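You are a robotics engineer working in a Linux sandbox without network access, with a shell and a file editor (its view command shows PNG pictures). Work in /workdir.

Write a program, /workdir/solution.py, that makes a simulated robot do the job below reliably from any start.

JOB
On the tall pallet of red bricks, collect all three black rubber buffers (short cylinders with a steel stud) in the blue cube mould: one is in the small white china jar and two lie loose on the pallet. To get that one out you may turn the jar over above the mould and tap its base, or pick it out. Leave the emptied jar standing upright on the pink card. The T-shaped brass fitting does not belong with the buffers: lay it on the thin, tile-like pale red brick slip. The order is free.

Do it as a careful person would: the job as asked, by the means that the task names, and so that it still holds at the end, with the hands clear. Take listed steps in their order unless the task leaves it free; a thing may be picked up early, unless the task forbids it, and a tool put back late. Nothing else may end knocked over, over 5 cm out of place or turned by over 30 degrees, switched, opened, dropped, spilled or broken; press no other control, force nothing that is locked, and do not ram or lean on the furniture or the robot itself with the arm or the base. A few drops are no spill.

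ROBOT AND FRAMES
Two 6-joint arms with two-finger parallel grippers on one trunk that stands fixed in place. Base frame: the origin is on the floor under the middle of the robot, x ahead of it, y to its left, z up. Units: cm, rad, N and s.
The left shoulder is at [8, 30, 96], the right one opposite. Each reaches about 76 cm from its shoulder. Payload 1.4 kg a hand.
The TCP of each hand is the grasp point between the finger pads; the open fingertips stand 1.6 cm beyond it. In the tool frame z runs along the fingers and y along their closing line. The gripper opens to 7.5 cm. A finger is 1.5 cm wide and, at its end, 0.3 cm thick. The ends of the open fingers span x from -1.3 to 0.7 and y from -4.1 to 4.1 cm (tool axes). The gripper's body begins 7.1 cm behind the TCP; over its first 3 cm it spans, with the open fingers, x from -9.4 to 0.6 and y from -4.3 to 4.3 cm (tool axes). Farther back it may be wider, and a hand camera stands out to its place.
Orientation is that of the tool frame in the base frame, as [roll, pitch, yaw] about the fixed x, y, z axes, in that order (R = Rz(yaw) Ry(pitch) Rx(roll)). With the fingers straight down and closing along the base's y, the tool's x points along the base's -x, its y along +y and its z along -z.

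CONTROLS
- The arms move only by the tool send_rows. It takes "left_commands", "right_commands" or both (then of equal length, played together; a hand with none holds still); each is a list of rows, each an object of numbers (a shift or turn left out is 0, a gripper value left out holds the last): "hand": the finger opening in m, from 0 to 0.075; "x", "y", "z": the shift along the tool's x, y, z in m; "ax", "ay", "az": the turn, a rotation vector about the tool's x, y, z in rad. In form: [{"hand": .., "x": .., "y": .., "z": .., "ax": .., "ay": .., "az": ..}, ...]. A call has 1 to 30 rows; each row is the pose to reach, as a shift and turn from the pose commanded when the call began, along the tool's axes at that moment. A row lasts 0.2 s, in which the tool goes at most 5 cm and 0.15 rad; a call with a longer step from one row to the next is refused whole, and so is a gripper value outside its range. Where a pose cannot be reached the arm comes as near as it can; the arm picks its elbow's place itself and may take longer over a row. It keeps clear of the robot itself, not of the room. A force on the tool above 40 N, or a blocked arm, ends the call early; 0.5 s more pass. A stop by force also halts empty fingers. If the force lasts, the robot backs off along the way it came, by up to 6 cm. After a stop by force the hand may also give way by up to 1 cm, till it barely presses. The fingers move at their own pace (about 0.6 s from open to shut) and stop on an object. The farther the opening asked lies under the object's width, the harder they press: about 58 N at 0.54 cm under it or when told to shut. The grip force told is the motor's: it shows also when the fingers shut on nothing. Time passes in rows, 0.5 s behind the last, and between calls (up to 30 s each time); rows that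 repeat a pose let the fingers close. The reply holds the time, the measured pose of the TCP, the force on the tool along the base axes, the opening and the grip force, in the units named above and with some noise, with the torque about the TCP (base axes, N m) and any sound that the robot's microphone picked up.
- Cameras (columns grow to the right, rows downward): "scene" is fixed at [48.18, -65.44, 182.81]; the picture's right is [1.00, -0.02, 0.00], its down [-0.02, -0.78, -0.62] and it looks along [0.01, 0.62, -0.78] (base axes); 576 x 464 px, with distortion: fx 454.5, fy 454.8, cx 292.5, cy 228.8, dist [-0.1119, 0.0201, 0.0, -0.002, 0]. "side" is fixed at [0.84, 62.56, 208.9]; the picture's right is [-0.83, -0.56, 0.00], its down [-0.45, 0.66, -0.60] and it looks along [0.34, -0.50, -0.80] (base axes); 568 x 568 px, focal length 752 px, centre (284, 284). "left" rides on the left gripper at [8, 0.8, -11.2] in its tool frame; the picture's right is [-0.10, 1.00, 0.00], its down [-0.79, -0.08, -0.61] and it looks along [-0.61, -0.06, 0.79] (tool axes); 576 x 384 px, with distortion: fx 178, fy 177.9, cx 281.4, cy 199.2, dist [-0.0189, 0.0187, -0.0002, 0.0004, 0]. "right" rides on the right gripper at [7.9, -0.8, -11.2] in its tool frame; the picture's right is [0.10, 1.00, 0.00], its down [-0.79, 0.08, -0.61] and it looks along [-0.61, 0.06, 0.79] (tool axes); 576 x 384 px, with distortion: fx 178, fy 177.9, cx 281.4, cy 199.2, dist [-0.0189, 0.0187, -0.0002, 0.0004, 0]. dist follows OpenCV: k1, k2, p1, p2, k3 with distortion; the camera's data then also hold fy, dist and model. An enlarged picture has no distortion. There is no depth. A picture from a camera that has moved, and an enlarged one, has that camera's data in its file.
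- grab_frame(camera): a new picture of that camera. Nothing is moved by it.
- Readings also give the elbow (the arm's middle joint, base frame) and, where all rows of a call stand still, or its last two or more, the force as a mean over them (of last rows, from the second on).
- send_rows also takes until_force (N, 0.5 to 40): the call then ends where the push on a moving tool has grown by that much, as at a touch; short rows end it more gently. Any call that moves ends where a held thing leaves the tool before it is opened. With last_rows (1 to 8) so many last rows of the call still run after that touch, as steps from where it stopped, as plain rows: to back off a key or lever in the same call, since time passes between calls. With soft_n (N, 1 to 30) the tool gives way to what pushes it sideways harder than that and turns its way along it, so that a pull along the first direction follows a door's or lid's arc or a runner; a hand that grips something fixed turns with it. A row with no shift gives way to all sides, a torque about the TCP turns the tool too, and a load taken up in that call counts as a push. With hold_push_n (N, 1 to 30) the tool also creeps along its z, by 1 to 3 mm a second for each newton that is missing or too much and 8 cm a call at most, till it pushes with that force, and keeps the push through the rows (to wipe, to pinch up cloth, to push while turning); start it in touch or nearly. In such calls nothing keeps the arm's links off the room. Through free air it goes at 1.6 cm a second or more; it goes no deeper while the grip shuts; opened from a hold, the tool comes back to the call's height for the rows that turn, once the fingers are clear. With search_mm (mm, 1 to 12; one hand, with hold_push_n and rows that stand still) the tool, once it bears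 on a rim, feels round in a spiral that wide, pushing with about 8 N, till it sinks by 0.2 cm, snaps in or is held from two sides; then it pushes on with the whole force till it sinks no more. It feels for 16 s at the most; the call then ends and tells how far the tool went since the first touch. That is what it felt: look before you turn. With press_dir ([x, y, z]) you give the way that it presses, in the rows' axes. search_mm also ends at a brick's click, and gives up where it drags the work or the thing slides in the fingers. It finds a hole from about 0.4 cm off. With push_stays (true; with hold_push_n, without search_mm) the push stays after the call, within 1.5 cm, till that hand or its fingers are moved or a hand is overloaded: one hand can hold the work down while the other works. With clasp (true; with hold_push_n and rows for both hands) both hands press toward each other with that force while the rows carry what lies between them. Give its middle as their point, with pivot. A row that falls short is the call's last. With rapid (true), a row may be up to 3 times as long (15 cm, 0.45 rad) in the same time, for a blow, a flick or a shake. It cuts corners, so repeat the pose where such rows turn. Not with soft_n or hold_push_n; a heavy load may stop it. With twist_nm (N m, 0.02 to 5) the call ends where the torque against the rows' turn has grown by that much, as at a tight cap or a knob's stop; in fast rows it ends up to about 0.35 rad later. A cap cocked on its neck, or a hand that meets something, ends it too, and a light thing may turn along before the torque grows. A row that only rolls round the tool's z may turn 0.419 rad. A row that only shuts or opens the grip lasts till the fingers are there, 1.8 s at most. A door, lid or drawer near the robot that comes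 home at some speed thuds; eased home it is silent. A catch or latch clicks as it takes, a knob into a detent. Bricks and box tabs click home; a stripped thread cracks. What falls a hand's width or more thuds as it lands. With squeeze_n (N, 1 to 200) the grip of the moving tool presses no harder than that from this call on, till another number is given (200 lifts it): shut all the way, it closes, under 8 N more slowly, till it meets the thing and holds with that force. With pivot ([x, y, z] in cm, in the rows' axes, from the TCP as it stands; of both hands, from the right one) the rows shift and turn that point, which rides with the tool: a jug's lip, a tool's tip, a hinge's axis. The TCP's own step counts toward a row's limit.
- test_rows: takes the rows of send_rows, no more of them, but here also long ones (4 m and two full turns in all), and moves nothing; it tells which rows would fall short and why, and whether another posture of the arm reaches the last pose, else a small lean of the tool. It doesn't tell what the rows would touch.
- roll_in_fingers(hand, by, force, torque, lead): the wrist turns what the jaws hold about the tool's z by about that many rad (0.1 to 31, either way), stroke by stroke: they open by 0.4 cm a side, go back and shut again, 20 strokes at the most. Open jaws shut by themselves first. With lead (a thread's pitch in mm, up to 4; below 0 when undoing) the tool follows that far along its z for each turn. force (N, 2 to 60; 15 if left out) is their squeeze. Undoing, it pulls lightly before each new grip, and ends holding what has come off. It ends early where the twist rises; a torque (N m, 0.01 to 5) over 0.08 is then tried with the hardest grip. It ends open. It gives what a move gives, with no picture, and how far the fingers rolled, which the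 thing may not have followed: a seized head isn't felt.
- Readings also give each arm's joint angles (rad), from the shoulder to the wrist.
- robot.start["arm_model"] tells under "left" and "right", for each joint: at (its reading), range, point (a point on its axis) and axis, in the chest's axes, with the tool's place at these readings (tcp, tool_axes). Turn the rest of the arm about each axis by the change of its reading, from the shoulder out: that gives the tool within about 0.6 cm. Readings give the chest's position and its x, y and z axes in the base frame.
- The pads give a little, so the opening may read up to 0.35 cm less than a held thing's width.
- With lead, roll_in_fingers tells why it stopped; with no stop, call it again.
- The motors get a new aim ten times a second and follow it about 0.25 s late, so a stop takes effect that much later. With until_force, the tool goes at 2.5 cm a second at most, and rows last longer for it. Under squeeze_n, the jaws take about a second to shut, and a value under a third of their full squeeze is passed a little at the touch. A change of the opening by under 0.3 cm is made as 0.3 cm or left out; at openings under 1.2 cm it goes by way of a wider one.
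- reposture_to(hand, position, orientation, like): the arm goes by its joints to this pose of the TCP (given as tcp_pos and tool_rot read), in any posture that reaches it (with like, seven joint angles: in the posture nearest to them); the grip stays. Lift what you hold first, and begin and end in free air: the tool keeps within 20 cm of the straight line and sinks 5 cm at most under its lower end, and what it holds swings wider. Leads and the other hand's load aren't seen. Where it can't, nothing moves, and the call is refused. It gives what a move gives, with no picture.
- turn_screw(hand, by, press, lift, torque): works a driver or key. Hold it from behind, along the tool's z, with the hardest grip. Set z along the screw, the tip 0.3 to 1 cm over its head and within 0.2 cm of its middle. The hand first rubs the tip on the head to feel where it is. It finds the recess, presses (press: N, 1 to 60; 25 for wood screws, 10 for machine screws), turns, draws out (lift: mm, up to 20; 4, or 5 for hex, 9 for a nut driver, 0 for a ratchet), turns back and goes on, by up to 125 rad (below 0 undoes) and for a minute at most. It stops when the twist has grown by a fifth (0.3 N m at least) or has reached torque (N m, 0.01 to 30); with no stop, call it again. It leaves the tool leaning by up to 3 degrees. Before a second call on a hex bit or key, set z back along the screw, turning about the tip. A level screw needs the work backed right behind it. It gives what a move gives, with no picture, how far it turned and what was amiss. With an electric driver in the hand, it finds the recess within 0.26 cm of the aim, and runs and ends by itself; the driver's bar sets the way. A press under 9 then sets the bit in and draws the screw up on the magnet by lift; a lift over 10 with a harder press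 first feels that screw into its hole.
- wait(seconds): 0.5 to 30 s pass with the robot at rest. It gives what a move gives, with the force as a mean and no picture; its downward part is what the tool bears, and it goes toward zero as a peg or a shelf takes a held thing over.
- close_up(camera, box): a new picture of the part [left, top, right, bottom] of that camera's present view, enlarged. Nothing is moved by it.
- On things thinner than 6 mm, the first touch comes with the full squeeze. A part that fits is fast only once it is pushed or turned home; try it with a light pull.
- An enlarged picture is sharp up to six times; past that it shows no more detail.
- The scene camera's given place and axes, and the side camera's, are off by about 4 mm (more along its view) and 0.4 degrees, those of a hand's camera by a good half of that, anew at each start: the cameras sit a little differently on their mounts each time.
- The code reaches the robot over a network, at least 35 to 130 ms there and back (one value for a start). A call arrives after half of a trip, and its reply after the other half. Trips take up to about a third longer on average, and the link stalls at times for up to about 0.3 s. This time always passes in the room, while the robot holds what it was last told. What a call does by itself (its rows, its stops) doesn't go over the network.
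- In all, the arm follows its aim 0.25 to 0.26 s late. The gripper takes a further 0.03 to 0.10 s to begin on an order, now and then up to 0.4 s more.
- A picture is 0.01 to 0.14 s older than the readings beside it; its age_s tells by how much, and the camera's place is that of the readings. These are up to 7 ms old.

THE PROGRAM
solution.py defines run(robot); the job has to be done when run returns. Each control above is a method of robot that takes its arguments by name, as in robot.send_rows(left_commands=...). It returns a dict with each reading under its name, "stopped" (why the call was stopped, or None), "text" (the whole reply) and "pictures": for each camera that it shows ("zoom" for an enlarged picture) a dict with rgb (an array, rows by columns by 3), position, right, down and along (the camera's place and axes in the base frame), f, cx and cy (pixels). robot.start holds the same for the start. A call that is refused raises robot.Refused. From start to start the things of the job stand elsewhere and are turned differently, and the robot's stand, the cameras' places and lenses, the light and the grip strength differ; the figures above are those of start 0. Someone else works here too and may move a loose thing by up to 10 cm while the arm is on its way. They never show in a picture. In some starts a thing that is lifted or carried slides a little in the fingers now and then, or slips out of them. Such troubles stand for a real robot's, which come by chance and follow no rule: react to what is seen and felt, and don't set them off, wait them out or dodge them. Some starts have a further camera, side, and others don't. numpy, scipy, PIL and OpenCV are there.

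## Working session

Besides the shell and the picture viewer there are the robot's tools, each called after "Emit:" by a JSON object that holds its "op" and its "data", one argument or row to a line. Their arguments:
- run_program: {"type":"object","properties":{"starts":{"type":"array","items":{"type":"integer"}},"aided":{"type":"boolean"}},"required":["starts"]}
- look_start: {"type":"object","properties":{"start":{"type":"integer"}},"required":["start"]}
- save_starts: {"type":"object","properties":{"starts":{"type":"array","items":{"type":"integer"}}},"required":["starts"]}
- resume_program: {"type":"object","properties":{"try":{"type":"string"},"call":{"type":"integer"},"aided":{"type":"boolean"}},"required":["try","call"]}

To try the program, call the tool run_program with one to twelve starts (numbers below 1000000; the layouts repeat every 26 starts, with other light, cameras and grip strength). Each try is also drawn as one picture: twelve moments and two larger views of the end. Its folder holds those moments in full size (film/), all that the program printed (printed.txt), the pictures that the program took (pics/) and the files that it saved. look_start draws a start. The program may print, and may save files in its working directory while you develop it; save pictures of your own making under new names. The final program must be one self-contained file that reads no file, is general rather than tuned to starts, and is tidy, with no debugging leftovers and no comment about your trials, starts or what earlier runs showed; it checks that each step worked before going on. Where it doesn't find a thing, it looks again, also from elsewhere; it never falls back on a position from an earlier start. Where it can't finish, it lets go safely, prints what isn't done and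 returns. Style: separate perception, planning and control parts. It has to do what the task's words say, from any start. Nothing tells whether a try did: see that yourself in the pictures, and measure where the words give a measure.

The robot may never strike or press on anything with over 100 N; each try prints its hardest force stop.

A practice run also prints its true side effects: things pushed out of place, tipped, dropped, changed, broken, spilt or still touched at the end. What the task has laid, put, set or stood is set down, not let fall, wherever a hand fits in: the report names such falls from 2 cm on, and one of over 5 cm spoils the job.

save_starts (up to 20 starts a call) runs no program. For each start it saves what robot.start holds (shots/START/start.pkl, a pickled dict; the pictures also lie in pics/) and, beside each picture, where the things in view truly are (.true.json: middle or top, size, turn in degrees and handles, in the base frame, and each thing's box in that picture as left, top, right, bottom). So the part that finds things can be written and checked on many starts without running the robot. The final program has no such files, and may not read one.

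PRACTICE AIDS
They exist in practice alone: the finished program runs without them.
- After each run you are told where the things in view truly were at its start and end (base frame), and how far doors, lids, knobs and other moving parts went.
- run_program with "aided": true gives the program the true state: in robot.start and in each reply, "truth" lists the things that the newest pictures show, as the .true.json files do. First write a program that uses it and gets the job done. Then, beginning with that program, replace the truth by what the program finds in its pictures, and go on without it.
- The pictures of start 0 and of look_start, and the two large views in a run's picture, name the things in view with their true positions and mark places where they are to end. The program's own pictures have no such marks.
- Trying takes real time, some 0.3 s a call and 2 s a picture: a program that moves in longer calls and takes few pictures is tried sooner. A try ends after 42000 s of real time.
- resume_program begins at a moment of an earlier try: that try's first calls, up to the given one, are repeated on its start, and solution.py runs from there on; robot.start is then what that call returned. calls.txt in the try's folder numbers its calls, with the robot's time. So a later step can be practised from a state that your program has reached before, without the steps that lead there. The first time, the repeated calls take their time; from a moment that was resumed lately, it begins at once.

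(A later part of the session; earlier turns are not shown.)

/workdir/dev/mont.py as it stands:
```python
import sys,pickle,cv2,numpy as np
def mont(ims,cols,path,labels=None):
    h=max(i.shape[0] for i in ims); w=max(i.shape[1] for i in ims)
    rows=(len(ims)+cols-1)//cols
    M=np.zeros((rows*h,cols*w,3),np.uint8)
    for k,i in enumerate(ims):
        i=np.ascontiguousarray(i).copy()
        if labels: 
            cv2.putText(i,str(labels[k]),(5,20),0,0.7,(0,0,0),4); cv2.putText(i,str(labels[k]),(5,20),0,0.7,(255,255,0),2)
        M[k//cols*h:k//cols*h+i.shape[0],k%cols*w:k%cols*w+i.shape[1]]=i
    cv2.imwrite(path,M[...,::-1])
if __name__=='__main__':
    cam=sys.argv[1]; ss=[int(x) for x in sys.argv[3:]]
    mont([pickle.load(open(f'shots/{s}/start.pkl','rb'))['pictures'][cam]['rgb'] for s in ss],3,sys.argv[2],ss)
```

View /workdir/runs/029_start203/film.png

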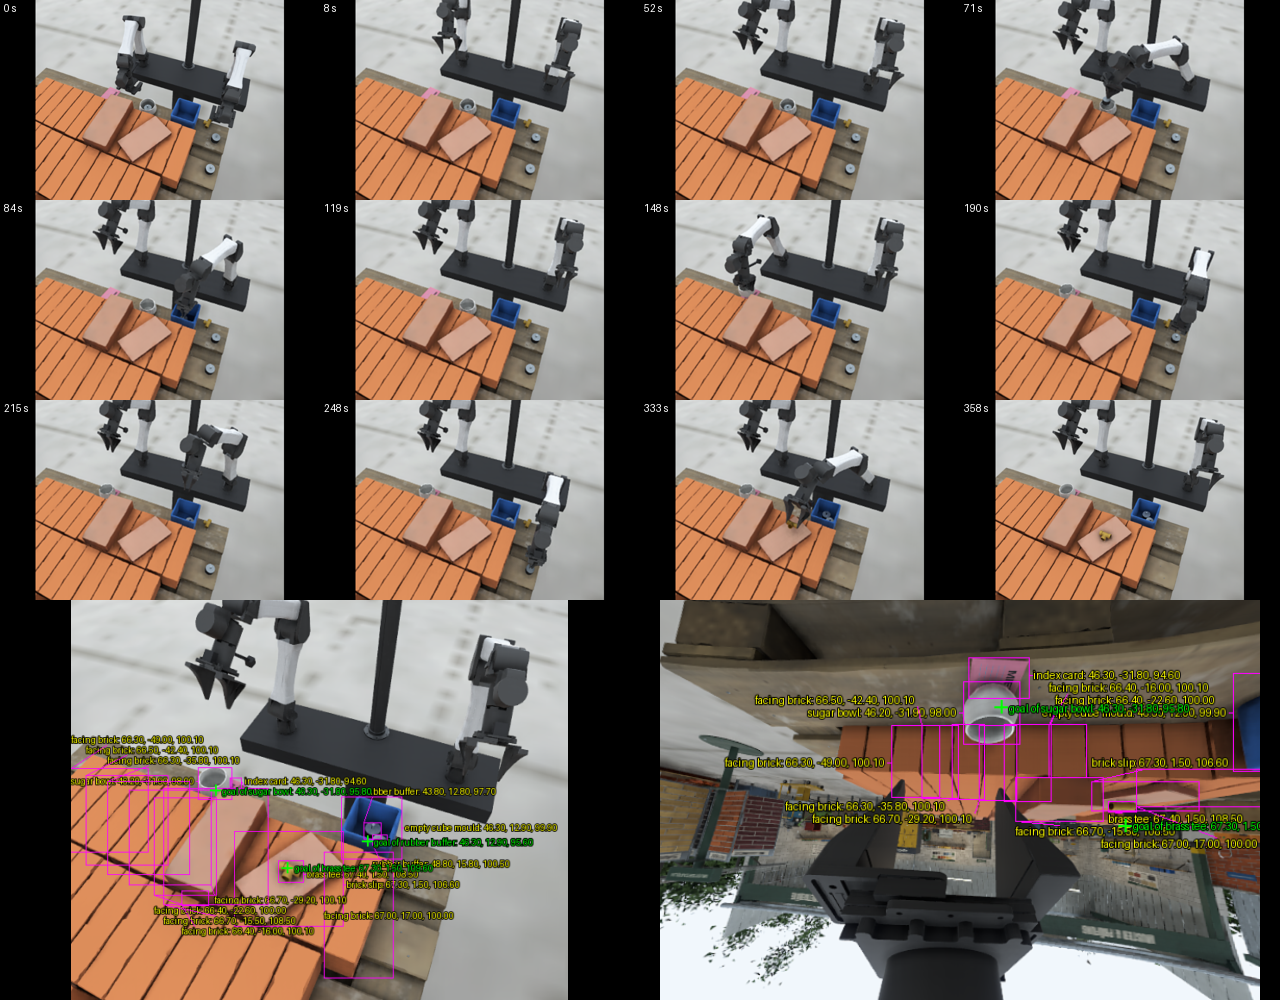

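Emit:
{"op": "run_program", "data": {
  "starts": [212,213,214,215,216,217,218,219,220,221,222,223]
}}

```text
start 212: the program ran to its end; ended at 339 s after 136 calls; force stops 0; side effects: none; picture: runs/030_start212/film.png
truly, at the start (base frame, cm): rubber buffer middle [52.0, -6.8, 97.7], turned 84.0 degrees; empty cube mould middle [51.1, 5.3, 99.9], turned -99.0 degrees; rubber buffer middle [54.2, 32.7, 96.9], turned -156.0 degrees; rubber buffer middle [62.2, 32.6, 96.9], turned 162.0 degrees; sugar bowl middle [52.0, -6.8, 97.7], turned 84.0 degrees; index card middle [49.4, -23.7, 94.6], turned -101.0 degrees; brass tee middle [50.9, 18.9, 95.5], turned 99.0 degrees; brick slip middle [72.8, -0.5, 106.6], turned 146.0 degrees; facing brick middle [68.1, -37.4, 100.1], turned 174.0 degrees; facing brick middle [69.1, -30.9, 100.1], turned 174.0 degrees; facing brick middle [69.5, -24.3, 100.0], turned 174.0 degrees; facing brick middle [67.6, -44.1, 100.1], turned 174.0 degrees; facing brick middle [70.1, -17.8, 100.1], turned 174.0 degrees; facing brick middle [66.8, -50.6, 100.1], turned 174.0 degrees
truly, at the end (base frame, cm): rubber buffer middle [54.3, 7.5, 97.7], turned 59.0 degrees; empty cube mould middle [51.1, 5.3, 99.9], turned -99.0 degrees; rubber buffer middle [52.6, 2.9, 97.7], turned -175.0 degrees; rubber buffer middle [49.7, 6.5, 97.7], turned 147.0 degrees; sugar bowl middle [49.4, -23.8, 98.0], turned 96.0 degrees; index card middle [49.4, -23.7, 94.6], turned -101.0 degrees; brass tee middle [70.3, -0.3, 108.5], turned -154.0 degrees; brick slip middle [72.8, -0.5, 106.6], turned 146.0 degrees; facing brick middle [68.1, -37.4, 100.1], turned 174.0 degrees; facing brick middle [67.6, -44.1, 100.1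], turned 174.0 degrees; facing brick middle [69.1, -30.9, 100.1], turned 174.0 degrees; facing brick middle [66.8, -50.6, 100.1], turned 174.0 degrees; facing brick middle [69.5, -24.3, 100.0], turned 174.0 degrees; facing brick middle [70.5, -17.3, 108.5], turned 176.0 degrees; facing brick middle [66.3, -57.2, 100.1], turned 174.0 degrees; facing brick middle [70.1, -17.8, 100.1], turned 174.0 degrees
Done.

start 213: the program ran to its end; ended at 454 s after 163 calls; force stops 0; side effects: none; picture: runs/030_start213/film.png
truly, at the start (base frame, cm): rubber buffer middle [51.5, -5.4, 97.7], turned 94.0 degrees; empty cube mould middle [50.1, 9.6, 99.9], turned 94.0 degrees; rubber buffer middle [44.8, 26.2, 96.9], turned 179.0 degrees; rubber buffer middle [53.8, 26.7, 96.9], turned 177.0 degrees; sugar bowl middle [51.5, -5.4, 97.7], turned 94.0 degrees; index card middle [51.3, -23.2, 94.6], turned -37.0 degrees; brass tee middle [49.9, 20.1, 95.5], turned -113.0 degrees; brick slip middle [70.9, 4.4, 106.6], turned 155.0 degrees; facing brick middle [69.5, 19.9, 100.0], turned -176.0 degrees; facing brick middle [72.5, -32.8, 100.1], turned -177.0 degrees; facing brick middle [72.4, -26.3, 100.1], turned -177.0 degrees; facing brick middle [71.7, -19.7, 100.0], turned -176.0 degrees; facing brick middle [69.6, 13.2, 100.0], turned -176.0 degrees
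truly, at the end (base frame, cm): rubber buffer middle [52.8, 7.3, 97.7], turned 133.0 degrees; empty cube mould middle [50.1, 9.6, 99.9], turned 94.0 degrees; rubber buffer middle [52.6, 12.5, 97.7], turned 108.0 degrees; rubber buffer middle [48.1, 9.2, 97.7], turned -175.0 degrees; sugar bowl middle [51.2, -23.3, 98.0], turned 60.0 degrees; index card middle [51.3, -23.2, 94.6], turned -37.0 degrees; brass tee middle [69.1, 4.8, 108.5], turned -71.0 degrees; brick slip middle [70.9, 4.4, 106.6], turned 155.0 degrees; facing brick middle [72.5, -32.8, 100.1], turned -177.0 degrees; facing brick middle [69.5, 19.9, 100.0], turned -176.0 degrees; facing brick middle [72.4, -26.3, 100.1], turned -177.0 degrees
pick: it slipped out of the fingers
transfer: the tee is not in its place
Done.

start 214: the program ran to its end; ended at 351 s after 142 calls; force stops 0; side effects: none; picture: runs/030_start214/film.png
truly, at the start (base frame, cm): rubber buffer middle [54.2, -9.6, 97.7], turned 93.0 degrees; empty cube mould middle [52.8, 5.3, 99.9], turned 93.0 degrees; rubber buffer middle [50.0, 25.8, 96.9], turned -66.0 degrees; rubber buffer middle [58.6, 31.1, 96.9], turned 104.0 degrees; sugar bowl middle [54.2, -9.6, 97.7], turned 93.0 degrees; index card middle [54.4, -28.2, 94.6], turned 61.0 degrees; brass tee middle [54.9, 18.2, 95.5], turned -124.0 degrees; brick slip middle [73.7, 0.1, 106.6], turned 155.0 degrees
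truly, at the end (base frame, cm): rubber buffer middle [55.3, 8.2, 97.7], turned 100.0 degrees; empty cube mould middle [52.8, 5.3, 99.9], turned 94.0 degrees; rubber buffer middle [55.2, 2.8, 97.7], turned -64.0 degrees; rubber buffer middle [50.2, 5.4, 97.3], turned 67.0 degrees; sugar bowl middle [54.4, -28.2, 98.0], turned 65.0 degrees; index card middle [54.4, -28.2, 94.6], turned 61.0 degrees; brass tee middle [71.0, 0.9, 108.5], turned -77.0 degrees; brick slip middle [73.7, 0.1, 106.6], turned 155.0 degrees
Done.

start 215: the program ran to its end; ended at 366 s after 149 calls; force stops 0; side effects: none; picture: runs/030_start215/film.png
truly, at the start (base frame, cm): rubber buffer middle [52.8, -9.5, 97.7], turned 90.0 degrees; empty cube mould middle [52.4, 5.5, 99.9], turned 90.0 degrees; rubber buffer middle [52.0, 27.5, 96.9], turned 90.0 degrees; rubber buffer middle [60.1, 25.0, 96.9], turned 90.0 degrees; sugar bowl middle [52.8, -9.5, 97.7], turned 90.0 degrees; index card middle [52.7, -22.5, 94.6], turned 90.0 degrees; brass tee middle [52.3, 18.5, 95.5], turned 90.0 degrees; brick slip middle [72.8, -1.1, 106.6], turned 151.0 degrees; facing brick middle [71.9, -25.2, 100.0], turned 180.0 degrees; facing brick middle [72.2, -31.8, 100.1], turned 179.0 degrees; facing brick middle [71.8, -38.4, 100.1], turned 180.0 degrees; facing brick middle [71.9, -18.6, 100.1], turned 179.0 degrees
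truly, at the end (base frame, cm): rubber buffer middle [55.1, 8.4, 97.7], turned 88.0 degrees; empty cube mould middle [52.4, 5.5, 99.9], turned 90.0 degrees; rubber buffer middle [55.2, 3.6, 97.7], turned 68.0 degrees; rubber buffer middle [50.7, 5.9, 97.7], turned 91.0 degrees; sugar bowl middle [52.6, -22.5, 98.0], turned 63.0 degrees; index card middle [52.7, -22.5, 94.6], turned 90.0 degrees; brass tee middle [69.9, -1.0, 108.5], turned -161.0 degrees; brick slip middle [72.8, -1.1, 106.6], turned 152.0 degrees; facing brick middle [71.8, -38.4, 100.1], turned 180.0 degrees; facing brick middle [72.2, -31.8, 100.1], turned 179.0 degrees; facing brick middle [72.2, -18.1, 108.5], turned -179.0 degrees; facing brick middle [71.9, -25.2, 100.0], turned 180.0 degrees
Done.

start 216: the program ran to its end; ended at 352 s after 133 calls; force stops 0; side effects: none; picture: runs/030_start216/film.png
truly, at the start (base frame, cm): rubber buffer middle [49.3, -11.4, 97.7], turned 94.0 degrees; empty cube mould middle [46.9, 5.7, 99.9], turned 9.0 degrees; rubber buffer middle [44.7, 26.7, 96.9], turned 91.0 degrees; rubber buffer middle [52.2, 25.9, 96.9], turned -72.0 degrees; sugar bowl middle [49.3, -11.4, 97.7], turned 94.0 degrees; index card middle [48.7, -25.0, 94.6], turned -66.0 degrees; brass tee middle [45.5, 17.7, 95.5], turned 101.0 degrees; brick slip middle [68.6, -1.5, 106.6], turned 156.0 degrees; facing brick middle [67.1, 14.0, 100.0], turned -176.0 degrees; facing brick middle [69.6, -25.5, 100.0], turned -176.0 degrees; facing brick middle [70.5, -32.1, 100.1], turned -176.0 degrees; facing brick middle [69.1, -19.0, 100.1], turned -176.0 degrees; facing brick middle [67.2, 7.3, 100.0], turned -176.0 degrees; facing brick middle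 [70.6, -38.7, 100.1], turned -176.0 degrees; facing brick middle [68.9, -12.4, 100.1], turned -176.0 degrees
truly, at the end (base frame, cm): rubber buffer middle [49.0, 8.6, 97.7], turned 93.0 degrees; empty cube mould middle [46.9, 5.7, 99.9], turned 9.0 degrees; rubber buffer middle [49.6, 3.6, 97.7], turned 101.0 degrees; rubber buffer middle [44.9, 3.6, 97.7], turned -66.0 degrees; sugar bowl middle [48.7, -25.0, 98.0], turned 67.0 degrees; index card middle [48.7, -25.0, 94.6], turned -66.0 degrees; brass tee middle [67.4, -2.0, 108.5], turned -167.0 degrees; brick slip middle [68.6, -1.5, 106.6], turned 156.0 degrees; facing brick middle [69.4, -18.5, 108.5], turned -174.0 degrees; facing brick middle [70.5, -32.1, 100.1], turned -176.0 degrees; facing brick middle [70.6, -38.7, 100.1], turned -176.0 degrees; facing brick middle [69.6, -25.5, 100.0], turned -176.0 degrees; facing brick middle [69.1, -19.0, 100.1], turned -176.0 degrees; facing brick middle [67.1, 14.0, 100.0], turned -176.0 degrees; facing brick middle [71.3, -45.3, 100.1], turned -176.0 degrees
Done.

start 217: the program ran to its end; ended at 355 s after 140 calls; force stops 0; side effects: none; picture: runs/030_start217/film.png
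truly, at the start (base frame, cm): rubber buffer middle [52.2, -13.7, 97.7], turned 93.0 degrees; empty cube mould middle [50.9, 1.3, 99.9], turned 93.0 degrees; rubber buffer middle [50.3, 25.4, 96.9], turned 5.0 degrees; rubber buffer middle [68.3, 19.1, 96.9], turned 29.0 degrees; sugar bowl middle [52.2, -13.7, 97.7], turned 93.0 degrees; index card middle [50.4, -31.0, 94.6], turned 88.0 degrees; brass tee middle [53.4, 13.2, 95.5], turned -147.0 degrees; brick slip middle [71.7, -4.2, 106.6], turned 155.0 degrees; facing brick middle [72.2, -28.3, 100.0], turned -177.0 degrees; facing brick middle [71.8, -21.8, 100.1], turned -177.0 degrees; facing brick middle [72.8, -34.9, 100.1], turned -177.0 degrees
truly, at the end (base frame, cm): rubber buffer middle [53.7, 4.3, 97.7], turned 85.0 degrees; empty cube mould middle [50.9, 1.2, 99.9], turned 93.0 degrees; rubber buffer middle [53.4, -1.3, 97.7], turned 12.0 degrees; rubber buffer middle [48.8, 1.8, 97.3], turned 86.0 degrees; sugar bowl middle [50.4, -31.0, 98.0], turned 61.0 degrees; index card middle [50.4, -31.0, 94.6], turned 88.0 degrees; brass tee middle [67.0, -2.4, 108.7], turned -101.0 degrees; brick slip middle [71.7, -4.2, 106.6], turned 155.0 degrees; facing brick middle [72.1, -21.2, 108.5], turned -175.0 degrees
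Done.

start 218: the program ran to its end; ended at 361 s after 145 calls; force stops 0; side effects: none; picture: runs/030_start218/film.png
truly, at the start (base frame, cm): rubber buffer middle [50.9, -6.9, 97.7], turned 89.0 degrees; empty cube mould middle [49.7, 10.1, 99.9], turned -106.0 degrees; rubber buffer middle [50.9, 29.2, 96.9], turned -25.0 degrees; rubber buffer middle [57.6, 30.5, 96.9], turned 153.0 degrees; sugar bowl middle [50.9, -6.9, 97.7], turned 89.0 degrees; index card middle [49.9, -26.0, 94.6], turned 127.0 degrees; brass tee middle [50.1, 21.9, 95.5], turned -124.0 degrees; brick slip middle [71.1, 1.3, 106.6], turned 151.0 degrees; facing brick middle [69.8, -35.9, 100.1], turned 179.0 degrees; facing brick middle [70.2, -29.4, 100.1], turned 179.0 degrees; facing brick middle [70.0, -22.7, 100.0], turned 179.0 degrees; facing brick middle [69.9, -42.6, 100.1], turned 179.0 degrees; facing brick middle [70.0, -16.2, 100.1], turned 179.0 degrees; facing brick middle [70.9, 16.9, 100.0], turned 179.0 degrees
truly, at the end (base frame, cm): rubber buffer middle [51.7, 6.9, 97.7], turned 110.0 degrees; empty cube mould middle [49.7, 10.1, 99.9], turned -106.0 degrees; rubber buffer middle [52.8, 11.9, 97.7], turned -19.0 degrees; rubber buffer middle [48.1, 10.3, 97.7], turned 129.0 degrees; sugar bowl middle [49.8, -26.1, 98.0], turned 56.0 degrees; index card middle [49.9, -26.0, 94.6], turned 127.0 degrees; brass tee middle [69.6, 2.1, 108.5], turned -79.0 degrees; brick slip middle [71.1, 1.3, 106.6], turned 151.0 degrees; facing brick middle [69.8, -35.9, 100.1], turned 179.0 degrees; facing brick middle [70.2, -29.4, 100.1], turned 179.0 degrees; facing brick middle [69.9, -42.6, 100.1], turned 179.0 degrees; facing brick middle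 [70.0, -22.7, 100.0], turned 179.0 degrees; facing brick middle [70.3, -15.7, 108.5], turned -179.0 degrees
Done.

start 219: the program ran to its end; ended at 369 s after 135 calls; force stops 0; side effects: none; picture: runs/030_start219/film.png
truly, at the start (base frame, cm): rubber buffer middle [50.3, -12.9, 97.7], turned 95.0 degrees; empty cube mould middle [47.6, -0.1, 99.9], turned 9.0 degrees; rubber buffer middle [45.3, 25.7, 96.9], turned 173.0 degrees; rubber buffer middle [53.4, 25.1, 96.9], turned -130.0 degrees; sugar bowl middle [50.3, -12.9, 97.7], turned 95.0 degrees; index card middle [51.1, -28.7, 94.6], turned -70.0 degrees; brass tee middle [44.6, 15.5, 95.5], turned 113.0 degrees; brick slip middle [69.5, -2.6, 106.6], turned 157.0 degrees; facing brick middle [67.6, 12.8, 100.0], turned -175.0 degrees; facing brick middle [70.9, -26.6, 100.0], turned -175.0 degrees; facing brick middle [70.3, -20.2, 100.1], turned -175.0 degrees; facing brick middle [71.9, -33.2, 100.1], turned -175.0 degrees; facing brick middle [67.9, 6.2, 100.0], turned -175.0 degrees; facing brick middle [72.1, -39.8, 100.1], turned -175.0 degrees; facing brick middle [69.9, -13.5, 100.1], turned -175.0 degrees
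truly, at the end (base frame, cm): rubber buffer middle [49.5, 1.9, 97.7], turned 143.0 degrees; empty cube mould middle [47.6, -0.1, 99.9], turned 9.0 degrees; rubber buffer middle [50.6, -2.6, 97.7], turned 130.0 degrees; rubber buffer middle [45.7, -2.8, 97.7], turned -136.0 degrees; sugar bowl middle [51.3, -28.7, 98.0], turned 83.0 degrees; index card middle [51.1, -28.7, 94.6], turned -70.0 degrees; brass tee middle [66.1, -2.2, 108.5], turned 117.0 degrees; brick slip middle [69.5, -2.6, 106.6], turned 157.0 degrees; facing brick middle [70.5, -19.6, 108.5], turned -173.0 degrees; facing brick middle [70.9, -26.6, 100.0], turned -175.0 degrees; facing brick middle [71.9, -33.2, 100.1], turned -175.0 degrees; facing brick middle [70.3, -20.2, 100.1], turned -175.0 degrees; facing brick middle [72.1, -39.8, 100.1], turned -175.0 degrees; facing brick middle [69.9, -13.5, 100.1], turned -175.0 degrees
Done.

start 220: the program ran to its end; ended at 353 s after 144 calls; force stops 0; side effects: none; picture: runs/030_start220/film.png
truly, at the start (base frame, cm): rubber buffer middle [51.9, -9.8, 97.7], turned 84.0 degrees; empty cube mould middle [52.9, 5.1, 99.9], turned 84.0 degrees; rubber buffer middle [54.7, 27.1, 96.9], turned 84.0 degrees; rubber buffer middle [62.6, 23.7, 96.9], turned 84.0 degrees; sugar bowl middle [51.9, -9.8, 97.7], turned 84.0 degrees; index card middle [50.5, -22.8, 94.6], turned 84.0 degrees; brass tee middle [54.2, 18.1, 95.5], turned 84.0 degrees; brick slip middle [72.7, -3.5, 106.6], turned 146.0 degrees; facing brick middle [69.0, -34.0, 100.1], turned 174.0 degrees; facing brick middle [68.0, -40.4, 100.1], turned 174.0 degrees; facing brick middle [69.4, -27.3, 100.0], turned 174.0 degrees; facing brick middle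 [70.0, -20.8, 100.1], turned 174.0 degrees; facing brick middle [67.6, -47.1, 100.1], turned 174.0 degrees; facing brick middle [66.8, -53.6, 100.1], turned 174.0 degrees
truly, at the end (base frame, cm): rubber buffer middle [56.2, 7.8, 97.7], turned 61.0 degrees; empty cube mould middle [53.0, 5.1, 99.9], turned 84.0 degrees; rubber buffer middle [55.3, 2.2, 97.7], turned 61.0 degrees; rubber buffer middle [50.4, 5.6, 97.3], turned 60.0 degrees; sugar bowl middle [50.4, -22.9, 98.0], turned 68.0 degrees; index card middle [50.5, -22.8, 94.6], turned 84.0 degrees; brass tee middle [68.0, -0.7, 108.5], turned 70.0 degrees; brick slip middle [72.7, -3.5, 106.6], turned 146.0 degrees; facing brick middle [68.0, -40.4, 100.1], turned 174.0 degrees; facing brick middle [69.0, -34.0, 100.1], turned 174.0 degrees; facing brick middle [67.6, -47.1, 100.1], turned 174.0 degrees; facing brick middle [69.4, -27.3, 100.0], turned 174.0 degrees; facing brick middle [70.4, -20.3, 108.5], turned 176.0 degrees; facing brick middle [66.8, -53.6, 100.1], turned 174.0 degrees; facing brick middle [70.0, -20.8, 100.1], turned 174.0 degrees
Done.

start 221: the program ran to its end; ended at 356 s after 140 calls; force stops 0; side effects: none; picture: runs/030_start221/film.png
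truly, at the start (base frame, cm): rubber buffer middle [52.5, -10.0, 97.7], turned 90.0 degrees; empty cube mould middle [52.1, 5.0, 99.9], turned 90.0 degrees; rubber buffer middle [51.8, 27.0, 96.9], turned 90.0 degrees; rubber buffer middle [59.9, 24.4, 96.9], turned 90.0 degrees; sugar bowl middle [52.5, -10.0, 97.7], turned 90.0 degrees; index card middle [52.4, -23.0, 94.6], turned 90.0 degrees; brass tee middle [52.1, 18.0, 95.5], turned 90.0 degrees; brick slip middle [72.6, -1.7, 106.6], turned 151.0 degrees; facing brick middle [71.6, -25.7, 100.0], turned 179.0 degrees; facing brick middle [71.9, -32.4, 100.1], turned 179.0 degrees; facing brick middle [71.5, -38.9, 100.1], turned 179.0 degrees; facing brick middle [71.6, -19.2, 100.1], turned 179.0 degrees
truly, at the end (base frame, cm): rubber buffer middle [55.2, 7.6, 97.7], turned 91.0 degrees; empty cube mould middle [52.1, 5.0, 99.9], turned 89.0 degrees; rubber buffer middle [54.3, 2.4, 97.7], turned 31.0 degrees; rubber buffer middle [51.4, 6.5, 97.3], turned 20.0 degrees; sugar bowl middle [52.3, -23.1, 98.0], turned 67.0 degrees; index card middle [52.4, -23.0, 94.6], turned 90.0 degrees; brass tee middle [67.7, 0.2, 108.5], turned 74.0 degrees; brick slip middle [72.6, -1.7, 106.6], turned 151.0 degrees; facing brick middle [71.5, -38.9, 100.1], turned 179.0 degrees; facing brick middle [71.9, -32.4, 100.1], turned 179.0 degrees; facing brick middle [71.9, -18.7, 108.5], turned -179.0 degrees; facing brick middle [71.6, -25.7, 100.0], turned 179.0 degrees
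Done.

start 222: the program ran to its end; ended at 423 s after 157 calls; force stops 0; side effects: none; picture: runs/030_start222/film.png
truly, at the start (base frame, cm): rubber buffer middle [48.1, -16.7, 97.7], turned 96.0 degrees; empty cube mould middle [46.1, -1.9, 99.9], turned 96.0 degrees; rubber buffer middle [43.4, 20.0, 96.9], turned 96.0 degrees; rubber buffer middle [51.8, 18.3, 96.9], turned 96.0 degrees; sugar bowl middle [48.1, -16.7, 97.7], turned 96.0 degrees; index card middle [49.3, -29.7, 94.6], turned 96.0 degrees; brass tee middle [44.7, 11.1, 95.5], turned 96.0 degrees; brick slip middle [67.1, -6.3, 106.6], turned 157.0 degrees; facing brick middle [68.1, -23.8, 100.1], turned -175.0 degrees; facing brick middle [68.8, -30.3, 100.0], turned -174.0 degrees; facing brick middle [67.7, -17.2, 100.1], turned -174.0 degrees; facing brick middle [69.7, -36.9, 100.1], turned -175.0 degrees; facing brick middle [66.8, -10.7, 100.1], turned -174.0 degrees; facing brick middle [65.2, 9.1, 100.0], turned -174.0 degrees; facing brick middle [68.3, -23.3, 108.5], turned -173.0 degrees; facing brick middle [70.0, -43.5, 100.1], turned -174.0 degrees
truly, at the end (base frame, cm): rubber buffer middle [48.4, -0.6, 97.7], turned 83.0 degrees; empty cube mould middle [46.1, -1.9, 99.9], turned 96.0 degrees; rubber buffer middle [45.1, -4.4, 97.7], turned 111.0 degrees; rubber buffer middle [49.3, -4.5, 100.3], turned 92.0 degrees; sugar bowl middle [49.1, -29.7, 98.0], turned 102.0 degrees; index card middle [49.3, -29.7, 94.6], turned 96.0 degrees; brass tee middle [64.8, -6.2, 108.5], turned 110.0 degrees; brick slip middle [67.1, -6.3, 106.6], turned 157.0 degrees; facing brick middle [68.3, -23.3, 108.5], turned -173.0 degrees; facing brick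 middle [68.8, -30.3, 100.0], turned -174.0 degrees; facing brick middle [68.1, -23.8, 100.1], turned -175.0 degrees; facing brick middle [69.7, -36.9, 100.1], turned -175.0 degrees; facing brick middle [70.0, -43.5, 100.1], turned -174.0 degrees; facing brick middle [67.7, -17.2, 100.1], turned -174.0 degrees; facing brick middle [66.8, -10.7, 100.1], turned -174.0 degrees
pick: it is not where it was
transfer: the buffer is not in its place
Done.

start 223: the program ran to its end; ended at 369 s after 142 calls; force stops 0; side effects: none; picture: runs/030_start223/film.png
truly, at the start (base frame, cm): rubber buffer middle [50.4, -13.1, 97.7], turned 85.0 degrees; empty cube mould middle [51.3, 1.8, 99.9], turned 85.0 degrees; rubber buffer middle [52.9, 23.8, 96.9], turned 85.0 degrees; rubber buffer middle [60.8, 20.5, 96.9], turned 85.0 degrees; sugar bowl middle [50.4, -13.1, 97.7], turned 85.0 degrees; index card middle [49.2, -26.1, 94.6], turned 85.0 degrees; brass tee middle [52.4, 14.8, 95.5], turned 85.0 degrees; brick slip middle [71.1, -6.6, 106.6], turned 146.0 degrees; facing brick middle [68.1, -30.4, 100.0], turned 175.0 degrees; facing brick middle [67.8, -37.1, 100.1], turned 174.0 degrees; facing brick middle [68.7, -24.0, 100.1], turned 174.0 degrees; facing brick middle [66.8, -43.6, 100.1], turned 174.0 degrees; facing brick middle [69.6, -17.4, 100.1], turned 175.0 degrees; facing brick middle [66.5, -50.3, 100.1], turned 174.0 degrees; facing brick middle [69.0, -23.4, 108.5], turned 176.0 degrees
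truly, at the end (base frame, cm): rubber buffer middle [54.4, 4.2, 97.7], turned 67.0 degrees; empty cube mould middle [51.4, 1.8, 99.9], turned 85.0 degrees; rubber buffer middle [53.9, -1.0, 97.7], turned 78.0 degrees; rubber buffer middle [49.6, 2.0, 97.3], turned 83.0 degrees; sugar bowl middle [48.9, -26.1, 98.0], turned 51.0 degrees; index card middle [49.2, -26.1, 94.6], turned 85.0 degrees; brass tee middle [66.7, -4.1, 108.5], turned 70.0 degrees; brick slip middle [71.1, -6.6, 106.6], turned 146.0 degrees; facing brick middle [69.0, -23.4, 108.5], turned 176.0 degrees; facing brick middle [67.8, -37.1, 100.1], turned 174.0 degrees; facing brick middle [68.1, -30.4, 100.0], turned 175.0 degrees; facing brick middle [66.8, -43.6, 100.1], turned 174.0 degrees; facing brick middle [68.7, -24.0, 100.1], turned 174.0 degrees; facing brick middle [66.5, -50.3, 100.1], turned 174.0 degrees; facing brick middle [69.6, -17.4, 100.1], turned 175.0 degrees; facing brick middle [65.8, -56.8, 100.1], turned 174.0 degrees
Done.
```

```bash
cd /workdir && ls runs/030_start217/pics | tail -12; ls runs/030_start217/film; python - <<'EOF'
import cv2,glob,numpy as np
def row(d):
    z=sorted(glob.glob(f'runs/{d}/pics/*zoom*.png'))[-3:]+[sorted(glob.glob(f'runs/{d}/film/*'))[-3]]
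    print(z)
    return np.hstack([cv2.resize(cv2.imread(f),(400,400)) for f in z])
cv2.imwrite('v/a.png',np.vstack([row('030_start217'),row('030_start213')]))
EOF
```

```text
148_zoom.json
148_zoom.png
153_left.json
153_left.png
154_zoom.json
154_zoom.png
156_scene.json
156_scene.png
158_left.json
158_left.png
161_right.json
161_right.png
00_0s.png
01_7s.png
02_45s.png
03_59s.png
04_75s.png
05_119s.png
06_137s.png
07_193s.png
08_229s.png
09_260s.png
10_335s.png
11_355s.png
['runs/030_start217/pics/145_zoom.png', 'runs/030_start217/pics/148_zoom.png', 'runs/030_start217/pics/154_zoom.png', 'runs/030_start217/film/09_260s.png']
['runs/030_start213/pics/170_zoom.png', 'runs/030_start213/pics/173_zoom.png', 'runs/030_start213/pics/178_zoom.png', 'runs/030_start213/film/09_355s.png']
```

View /workdir/v/a.png

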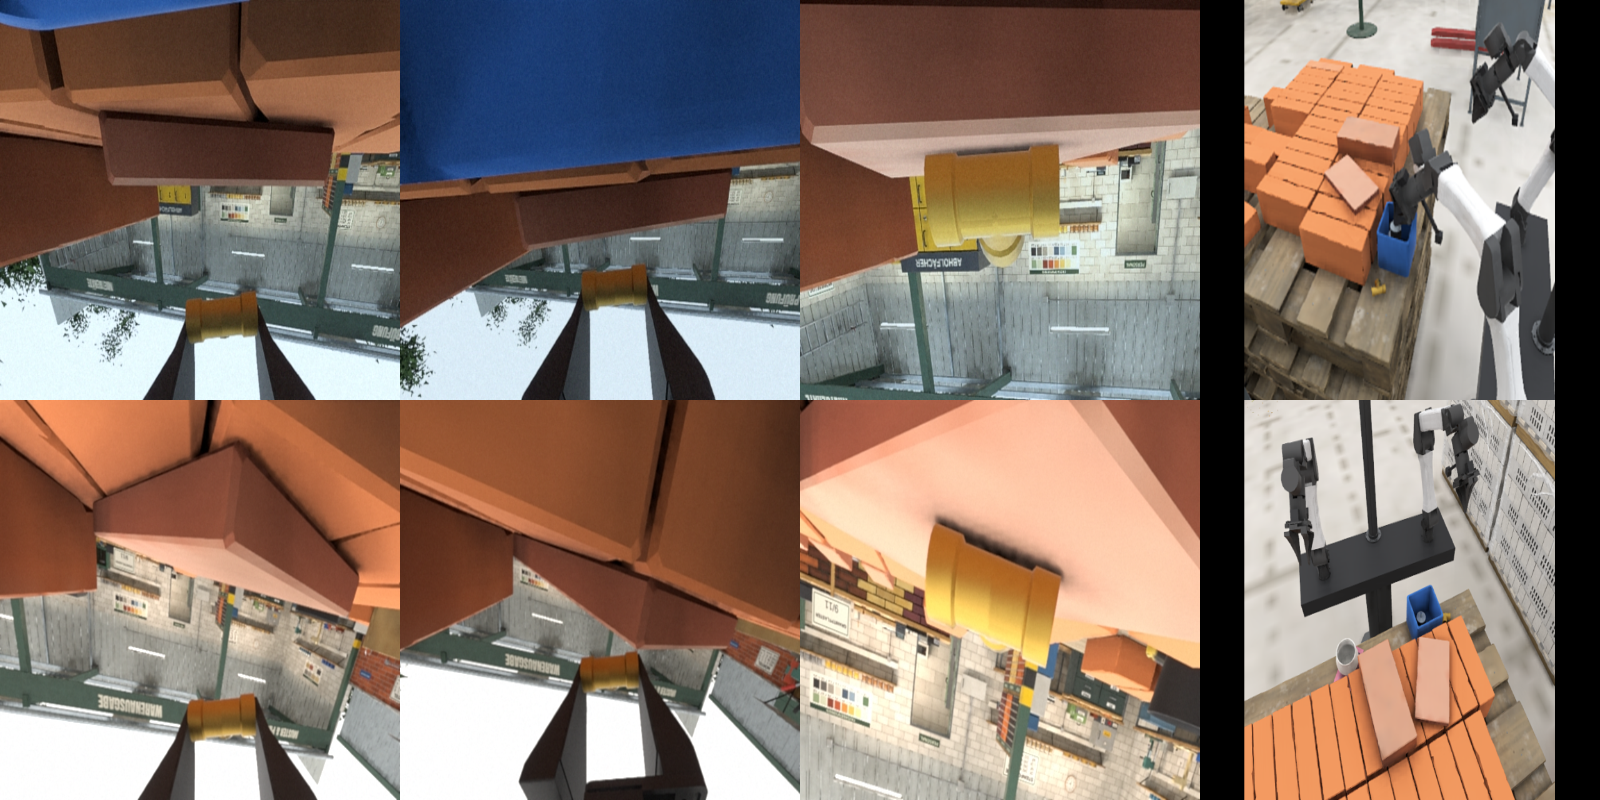

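```bash
cd /workdir; ls dev
```

```text
base.py
c1.py
c2.py
c3.py
d1.py
d2.py
d3.py
debug.py
drift.py
e1.py
e2.py
ed.py
f0.py
f1.py
f2.py
f3.py
f4.py
f5.py
f6.py
f7.py
final_016.py
final_023.py
final_029.py
h1.py
helds.pkl
kin.py
l1.py
lib.py
mont.py
o1.py
p1.py
p2.py
q1.py
q10.py
q11.py
q12.py
q13.py
q14.py
q15.py
q16.py
q2.py
q3.py
q4.py
q5.py
q6.py
q7.py
q8.py
q9.py
r1.py
s1.py
sab.py
sab2.py
sm.py
sock.py
src_012
src_013
src_017
src_023
src_029
summ.py
t1.py
t2.py
t3.py
travels.pkl
ts.py
tt.py
unused.py
```

```bash
cd /workdir && cat dev/lib.py; ls shots | tr '\n' ' '
```

```text
import sys,glob,pickle,json,time; sys.path.insert(0,'/workdir/dev')
for _f in sorted(glob.glob('/workdir/src/*.py')): exec(compile(open(_f).read(),_f,'exec'))
from mont import mont
np.set_printoptions(precision=2,suppress=True,linewidth=200)
KIND={'rubber buffer':BUFFER,'empty cube mould':MOULD,'cube mould':MOULD,'sugar bowl':JAR,'index card':CARD,'brass tee':TEE,'brick slip':SLIP}
def true_things(tr):
    out=[]
    for t in tr:
        sh=KIND.get(t['name'])
        if t['name']=='facing brick' and t['centre'][2]>106: sh=THICK_BRICK
        if sh is None: continue
        T=flat_pose(t['centre'][0],t['centre'][1],t['foot_top_z'][0],t['yaw']*DEG)
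        if sh is TEE: T=T@pose([0,-0.65,0])
        out.append(Thing(sh,T))
    return out
def draw(sight,view,things,S=1.0,col=(255,0,0),im=None):
    if im is None:
        im=view.rgb.copy(); m=np.isfinite(view.screen); im[m]=im[m]*0.7+np.array([0,60,0])
        im=cv2.resize(im,None,fx=S,fy=S)
    cam=sight.camera(view)
    for t in things:
        for pts,n,cue in outline_samples(cam,t):
            px,d=view.project(apply(t.pose,pts),cam)
            for p in px:
                if abs(p).max()<1e4: cv2.circle(im,(int((p[0]+.5)*S),int((p[1]+.5)*S)),1,col,-1)
    return im
def tool_of(r,side): return pose(r[side+'_tcp_pos'],Rotation.from_euler('xyz',r[side+'_tool_rot']).as_matrix())
def load_sights(path,start):
    L=pickle.load(open(path,'rb')); st=pickle.load(open(f'/workdir/shots/{start}/start.pkl','rb'))
    out=[]
    for l in L[1:]:
        side=l[1]; g=white_balance(st['pictures'][side]['rgb'])
        pic=list(l[2]['pictures'].values())[0]
        if len(l)==4:
            T=tool_of(l[3],side); masks=[apply(T,b) for b in hand_blocks(l[3][side+'_gripper_width'])]
            s=Sight([View(pic,g,masks)],T); s.tag=l[0]; s.side=side; s.truth=l[2]['truth']; s.q=np.array(l[3][side+'_joint angles']); out.append(s)
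        else: s.views.append(View(pic,g,masks))
    return out
def start_truth(n):
    th={}
    for f in glob.glob(f'/workdir/shots/{n}/pics/000_*.true.json'):
        for t in json.load(open(f))['things']: th[(t['name'],tuple(t['centre']))]=t
    return list(th.values())
def start_of(n): return pickle.load(open(f'/workdir/shots/{n}/start.pkl','rb'))
def load_log(d): return [l for f in sorted(glob.glob(d+'/log*.pkl')) for l in pickle.load(open(f,'rb'))]
def replay(d):
    """hand sights of a run: Sight with .side .truth .opening .n"""
    L=load_log(d); st=L[0][2]; last=st; out=[]
    G={s:white_balance(p['rgb']) for s,p in st['pictures'].items()}
    for i,(n,k,r) in enumerate(L):
        if 'left_tcp_pos' in r: last=r
        if n=='grab_frame' and k['camera'] in ('left','right'):
            side=k['camera']; T=tool_of(last,side); w=last[side+'_gripper_width']; masks=[apply(T,b) for b in hand_blocks(w)]
            s=Sight([View(r['pictures'][side],G[side],masks)],T); s.side=side; s.truth=r.get('truth'); s.opening=w; s.n=i; out.append(s)
        elif n=='close_up' and k['camera'] in ('left','right'):
            s.views.append(View(r['pictures']['zoom'],G[side],masks))
    return out
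SHAPES={s.name+('' if s.usual is None else str(TOPPLED[s.usual].index(s)+1)):s for s in globals().copy().values() if isinstance(s,Shape)}
def states(d):
    """n -> (world, sight, spread, focus, camera name, truth) before each observe"""
    L=load_log('/workdir/runs/'+d); st=L[0][2]; out={}; pics=[]; truth=None; last=st
    G={s:white_balance(p['rgb']) for s,p in st['pictures'].items()}
    for n,k,r in L:
        if 'left_tcp_pos' in r: last=r
        if n=='grab_frame': cam=k['camera']; pics=[r['pictures'][cam]]; truth=r.get('truth')
        elif n=='close_up': pics.append(r['pictures']['zoom'])
        elif n=='state':
            def make(r=r,pics=pics,cam=cam,truth=truth,last=last):
                W=World(); focus=None
                for name,T,sp,f in r['things']:
                    W.things.append(Thing(SHAPES[name],T,spread=sp))
                    if f: focus=W.things[-1]
                if r['stack'] is not None: W.stack=Thing(STACK,r['stack'])
                views=[View(p,G[cam]) for p in pics]
                for v,s in zip(views,r['screens']):
                    s=cv2.imdecode(s,0).astype(np.float32); s[s>=250]=np.inf; v.screen=s
                s=Sight(views,r['mount'],r['error']); s.cam=cam; s.truth=truth; s.last=last
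                return W,s,r['spread'],focus
            out[r['n']]=make
    return out
0 1 10 11 12 13 14 15 16 17 18 19 2 20 21 22 23 24 25 26 27 28 29 3 30 31 32 33 34 35 36 37 38 39 4 5 6 7 8 9 
```

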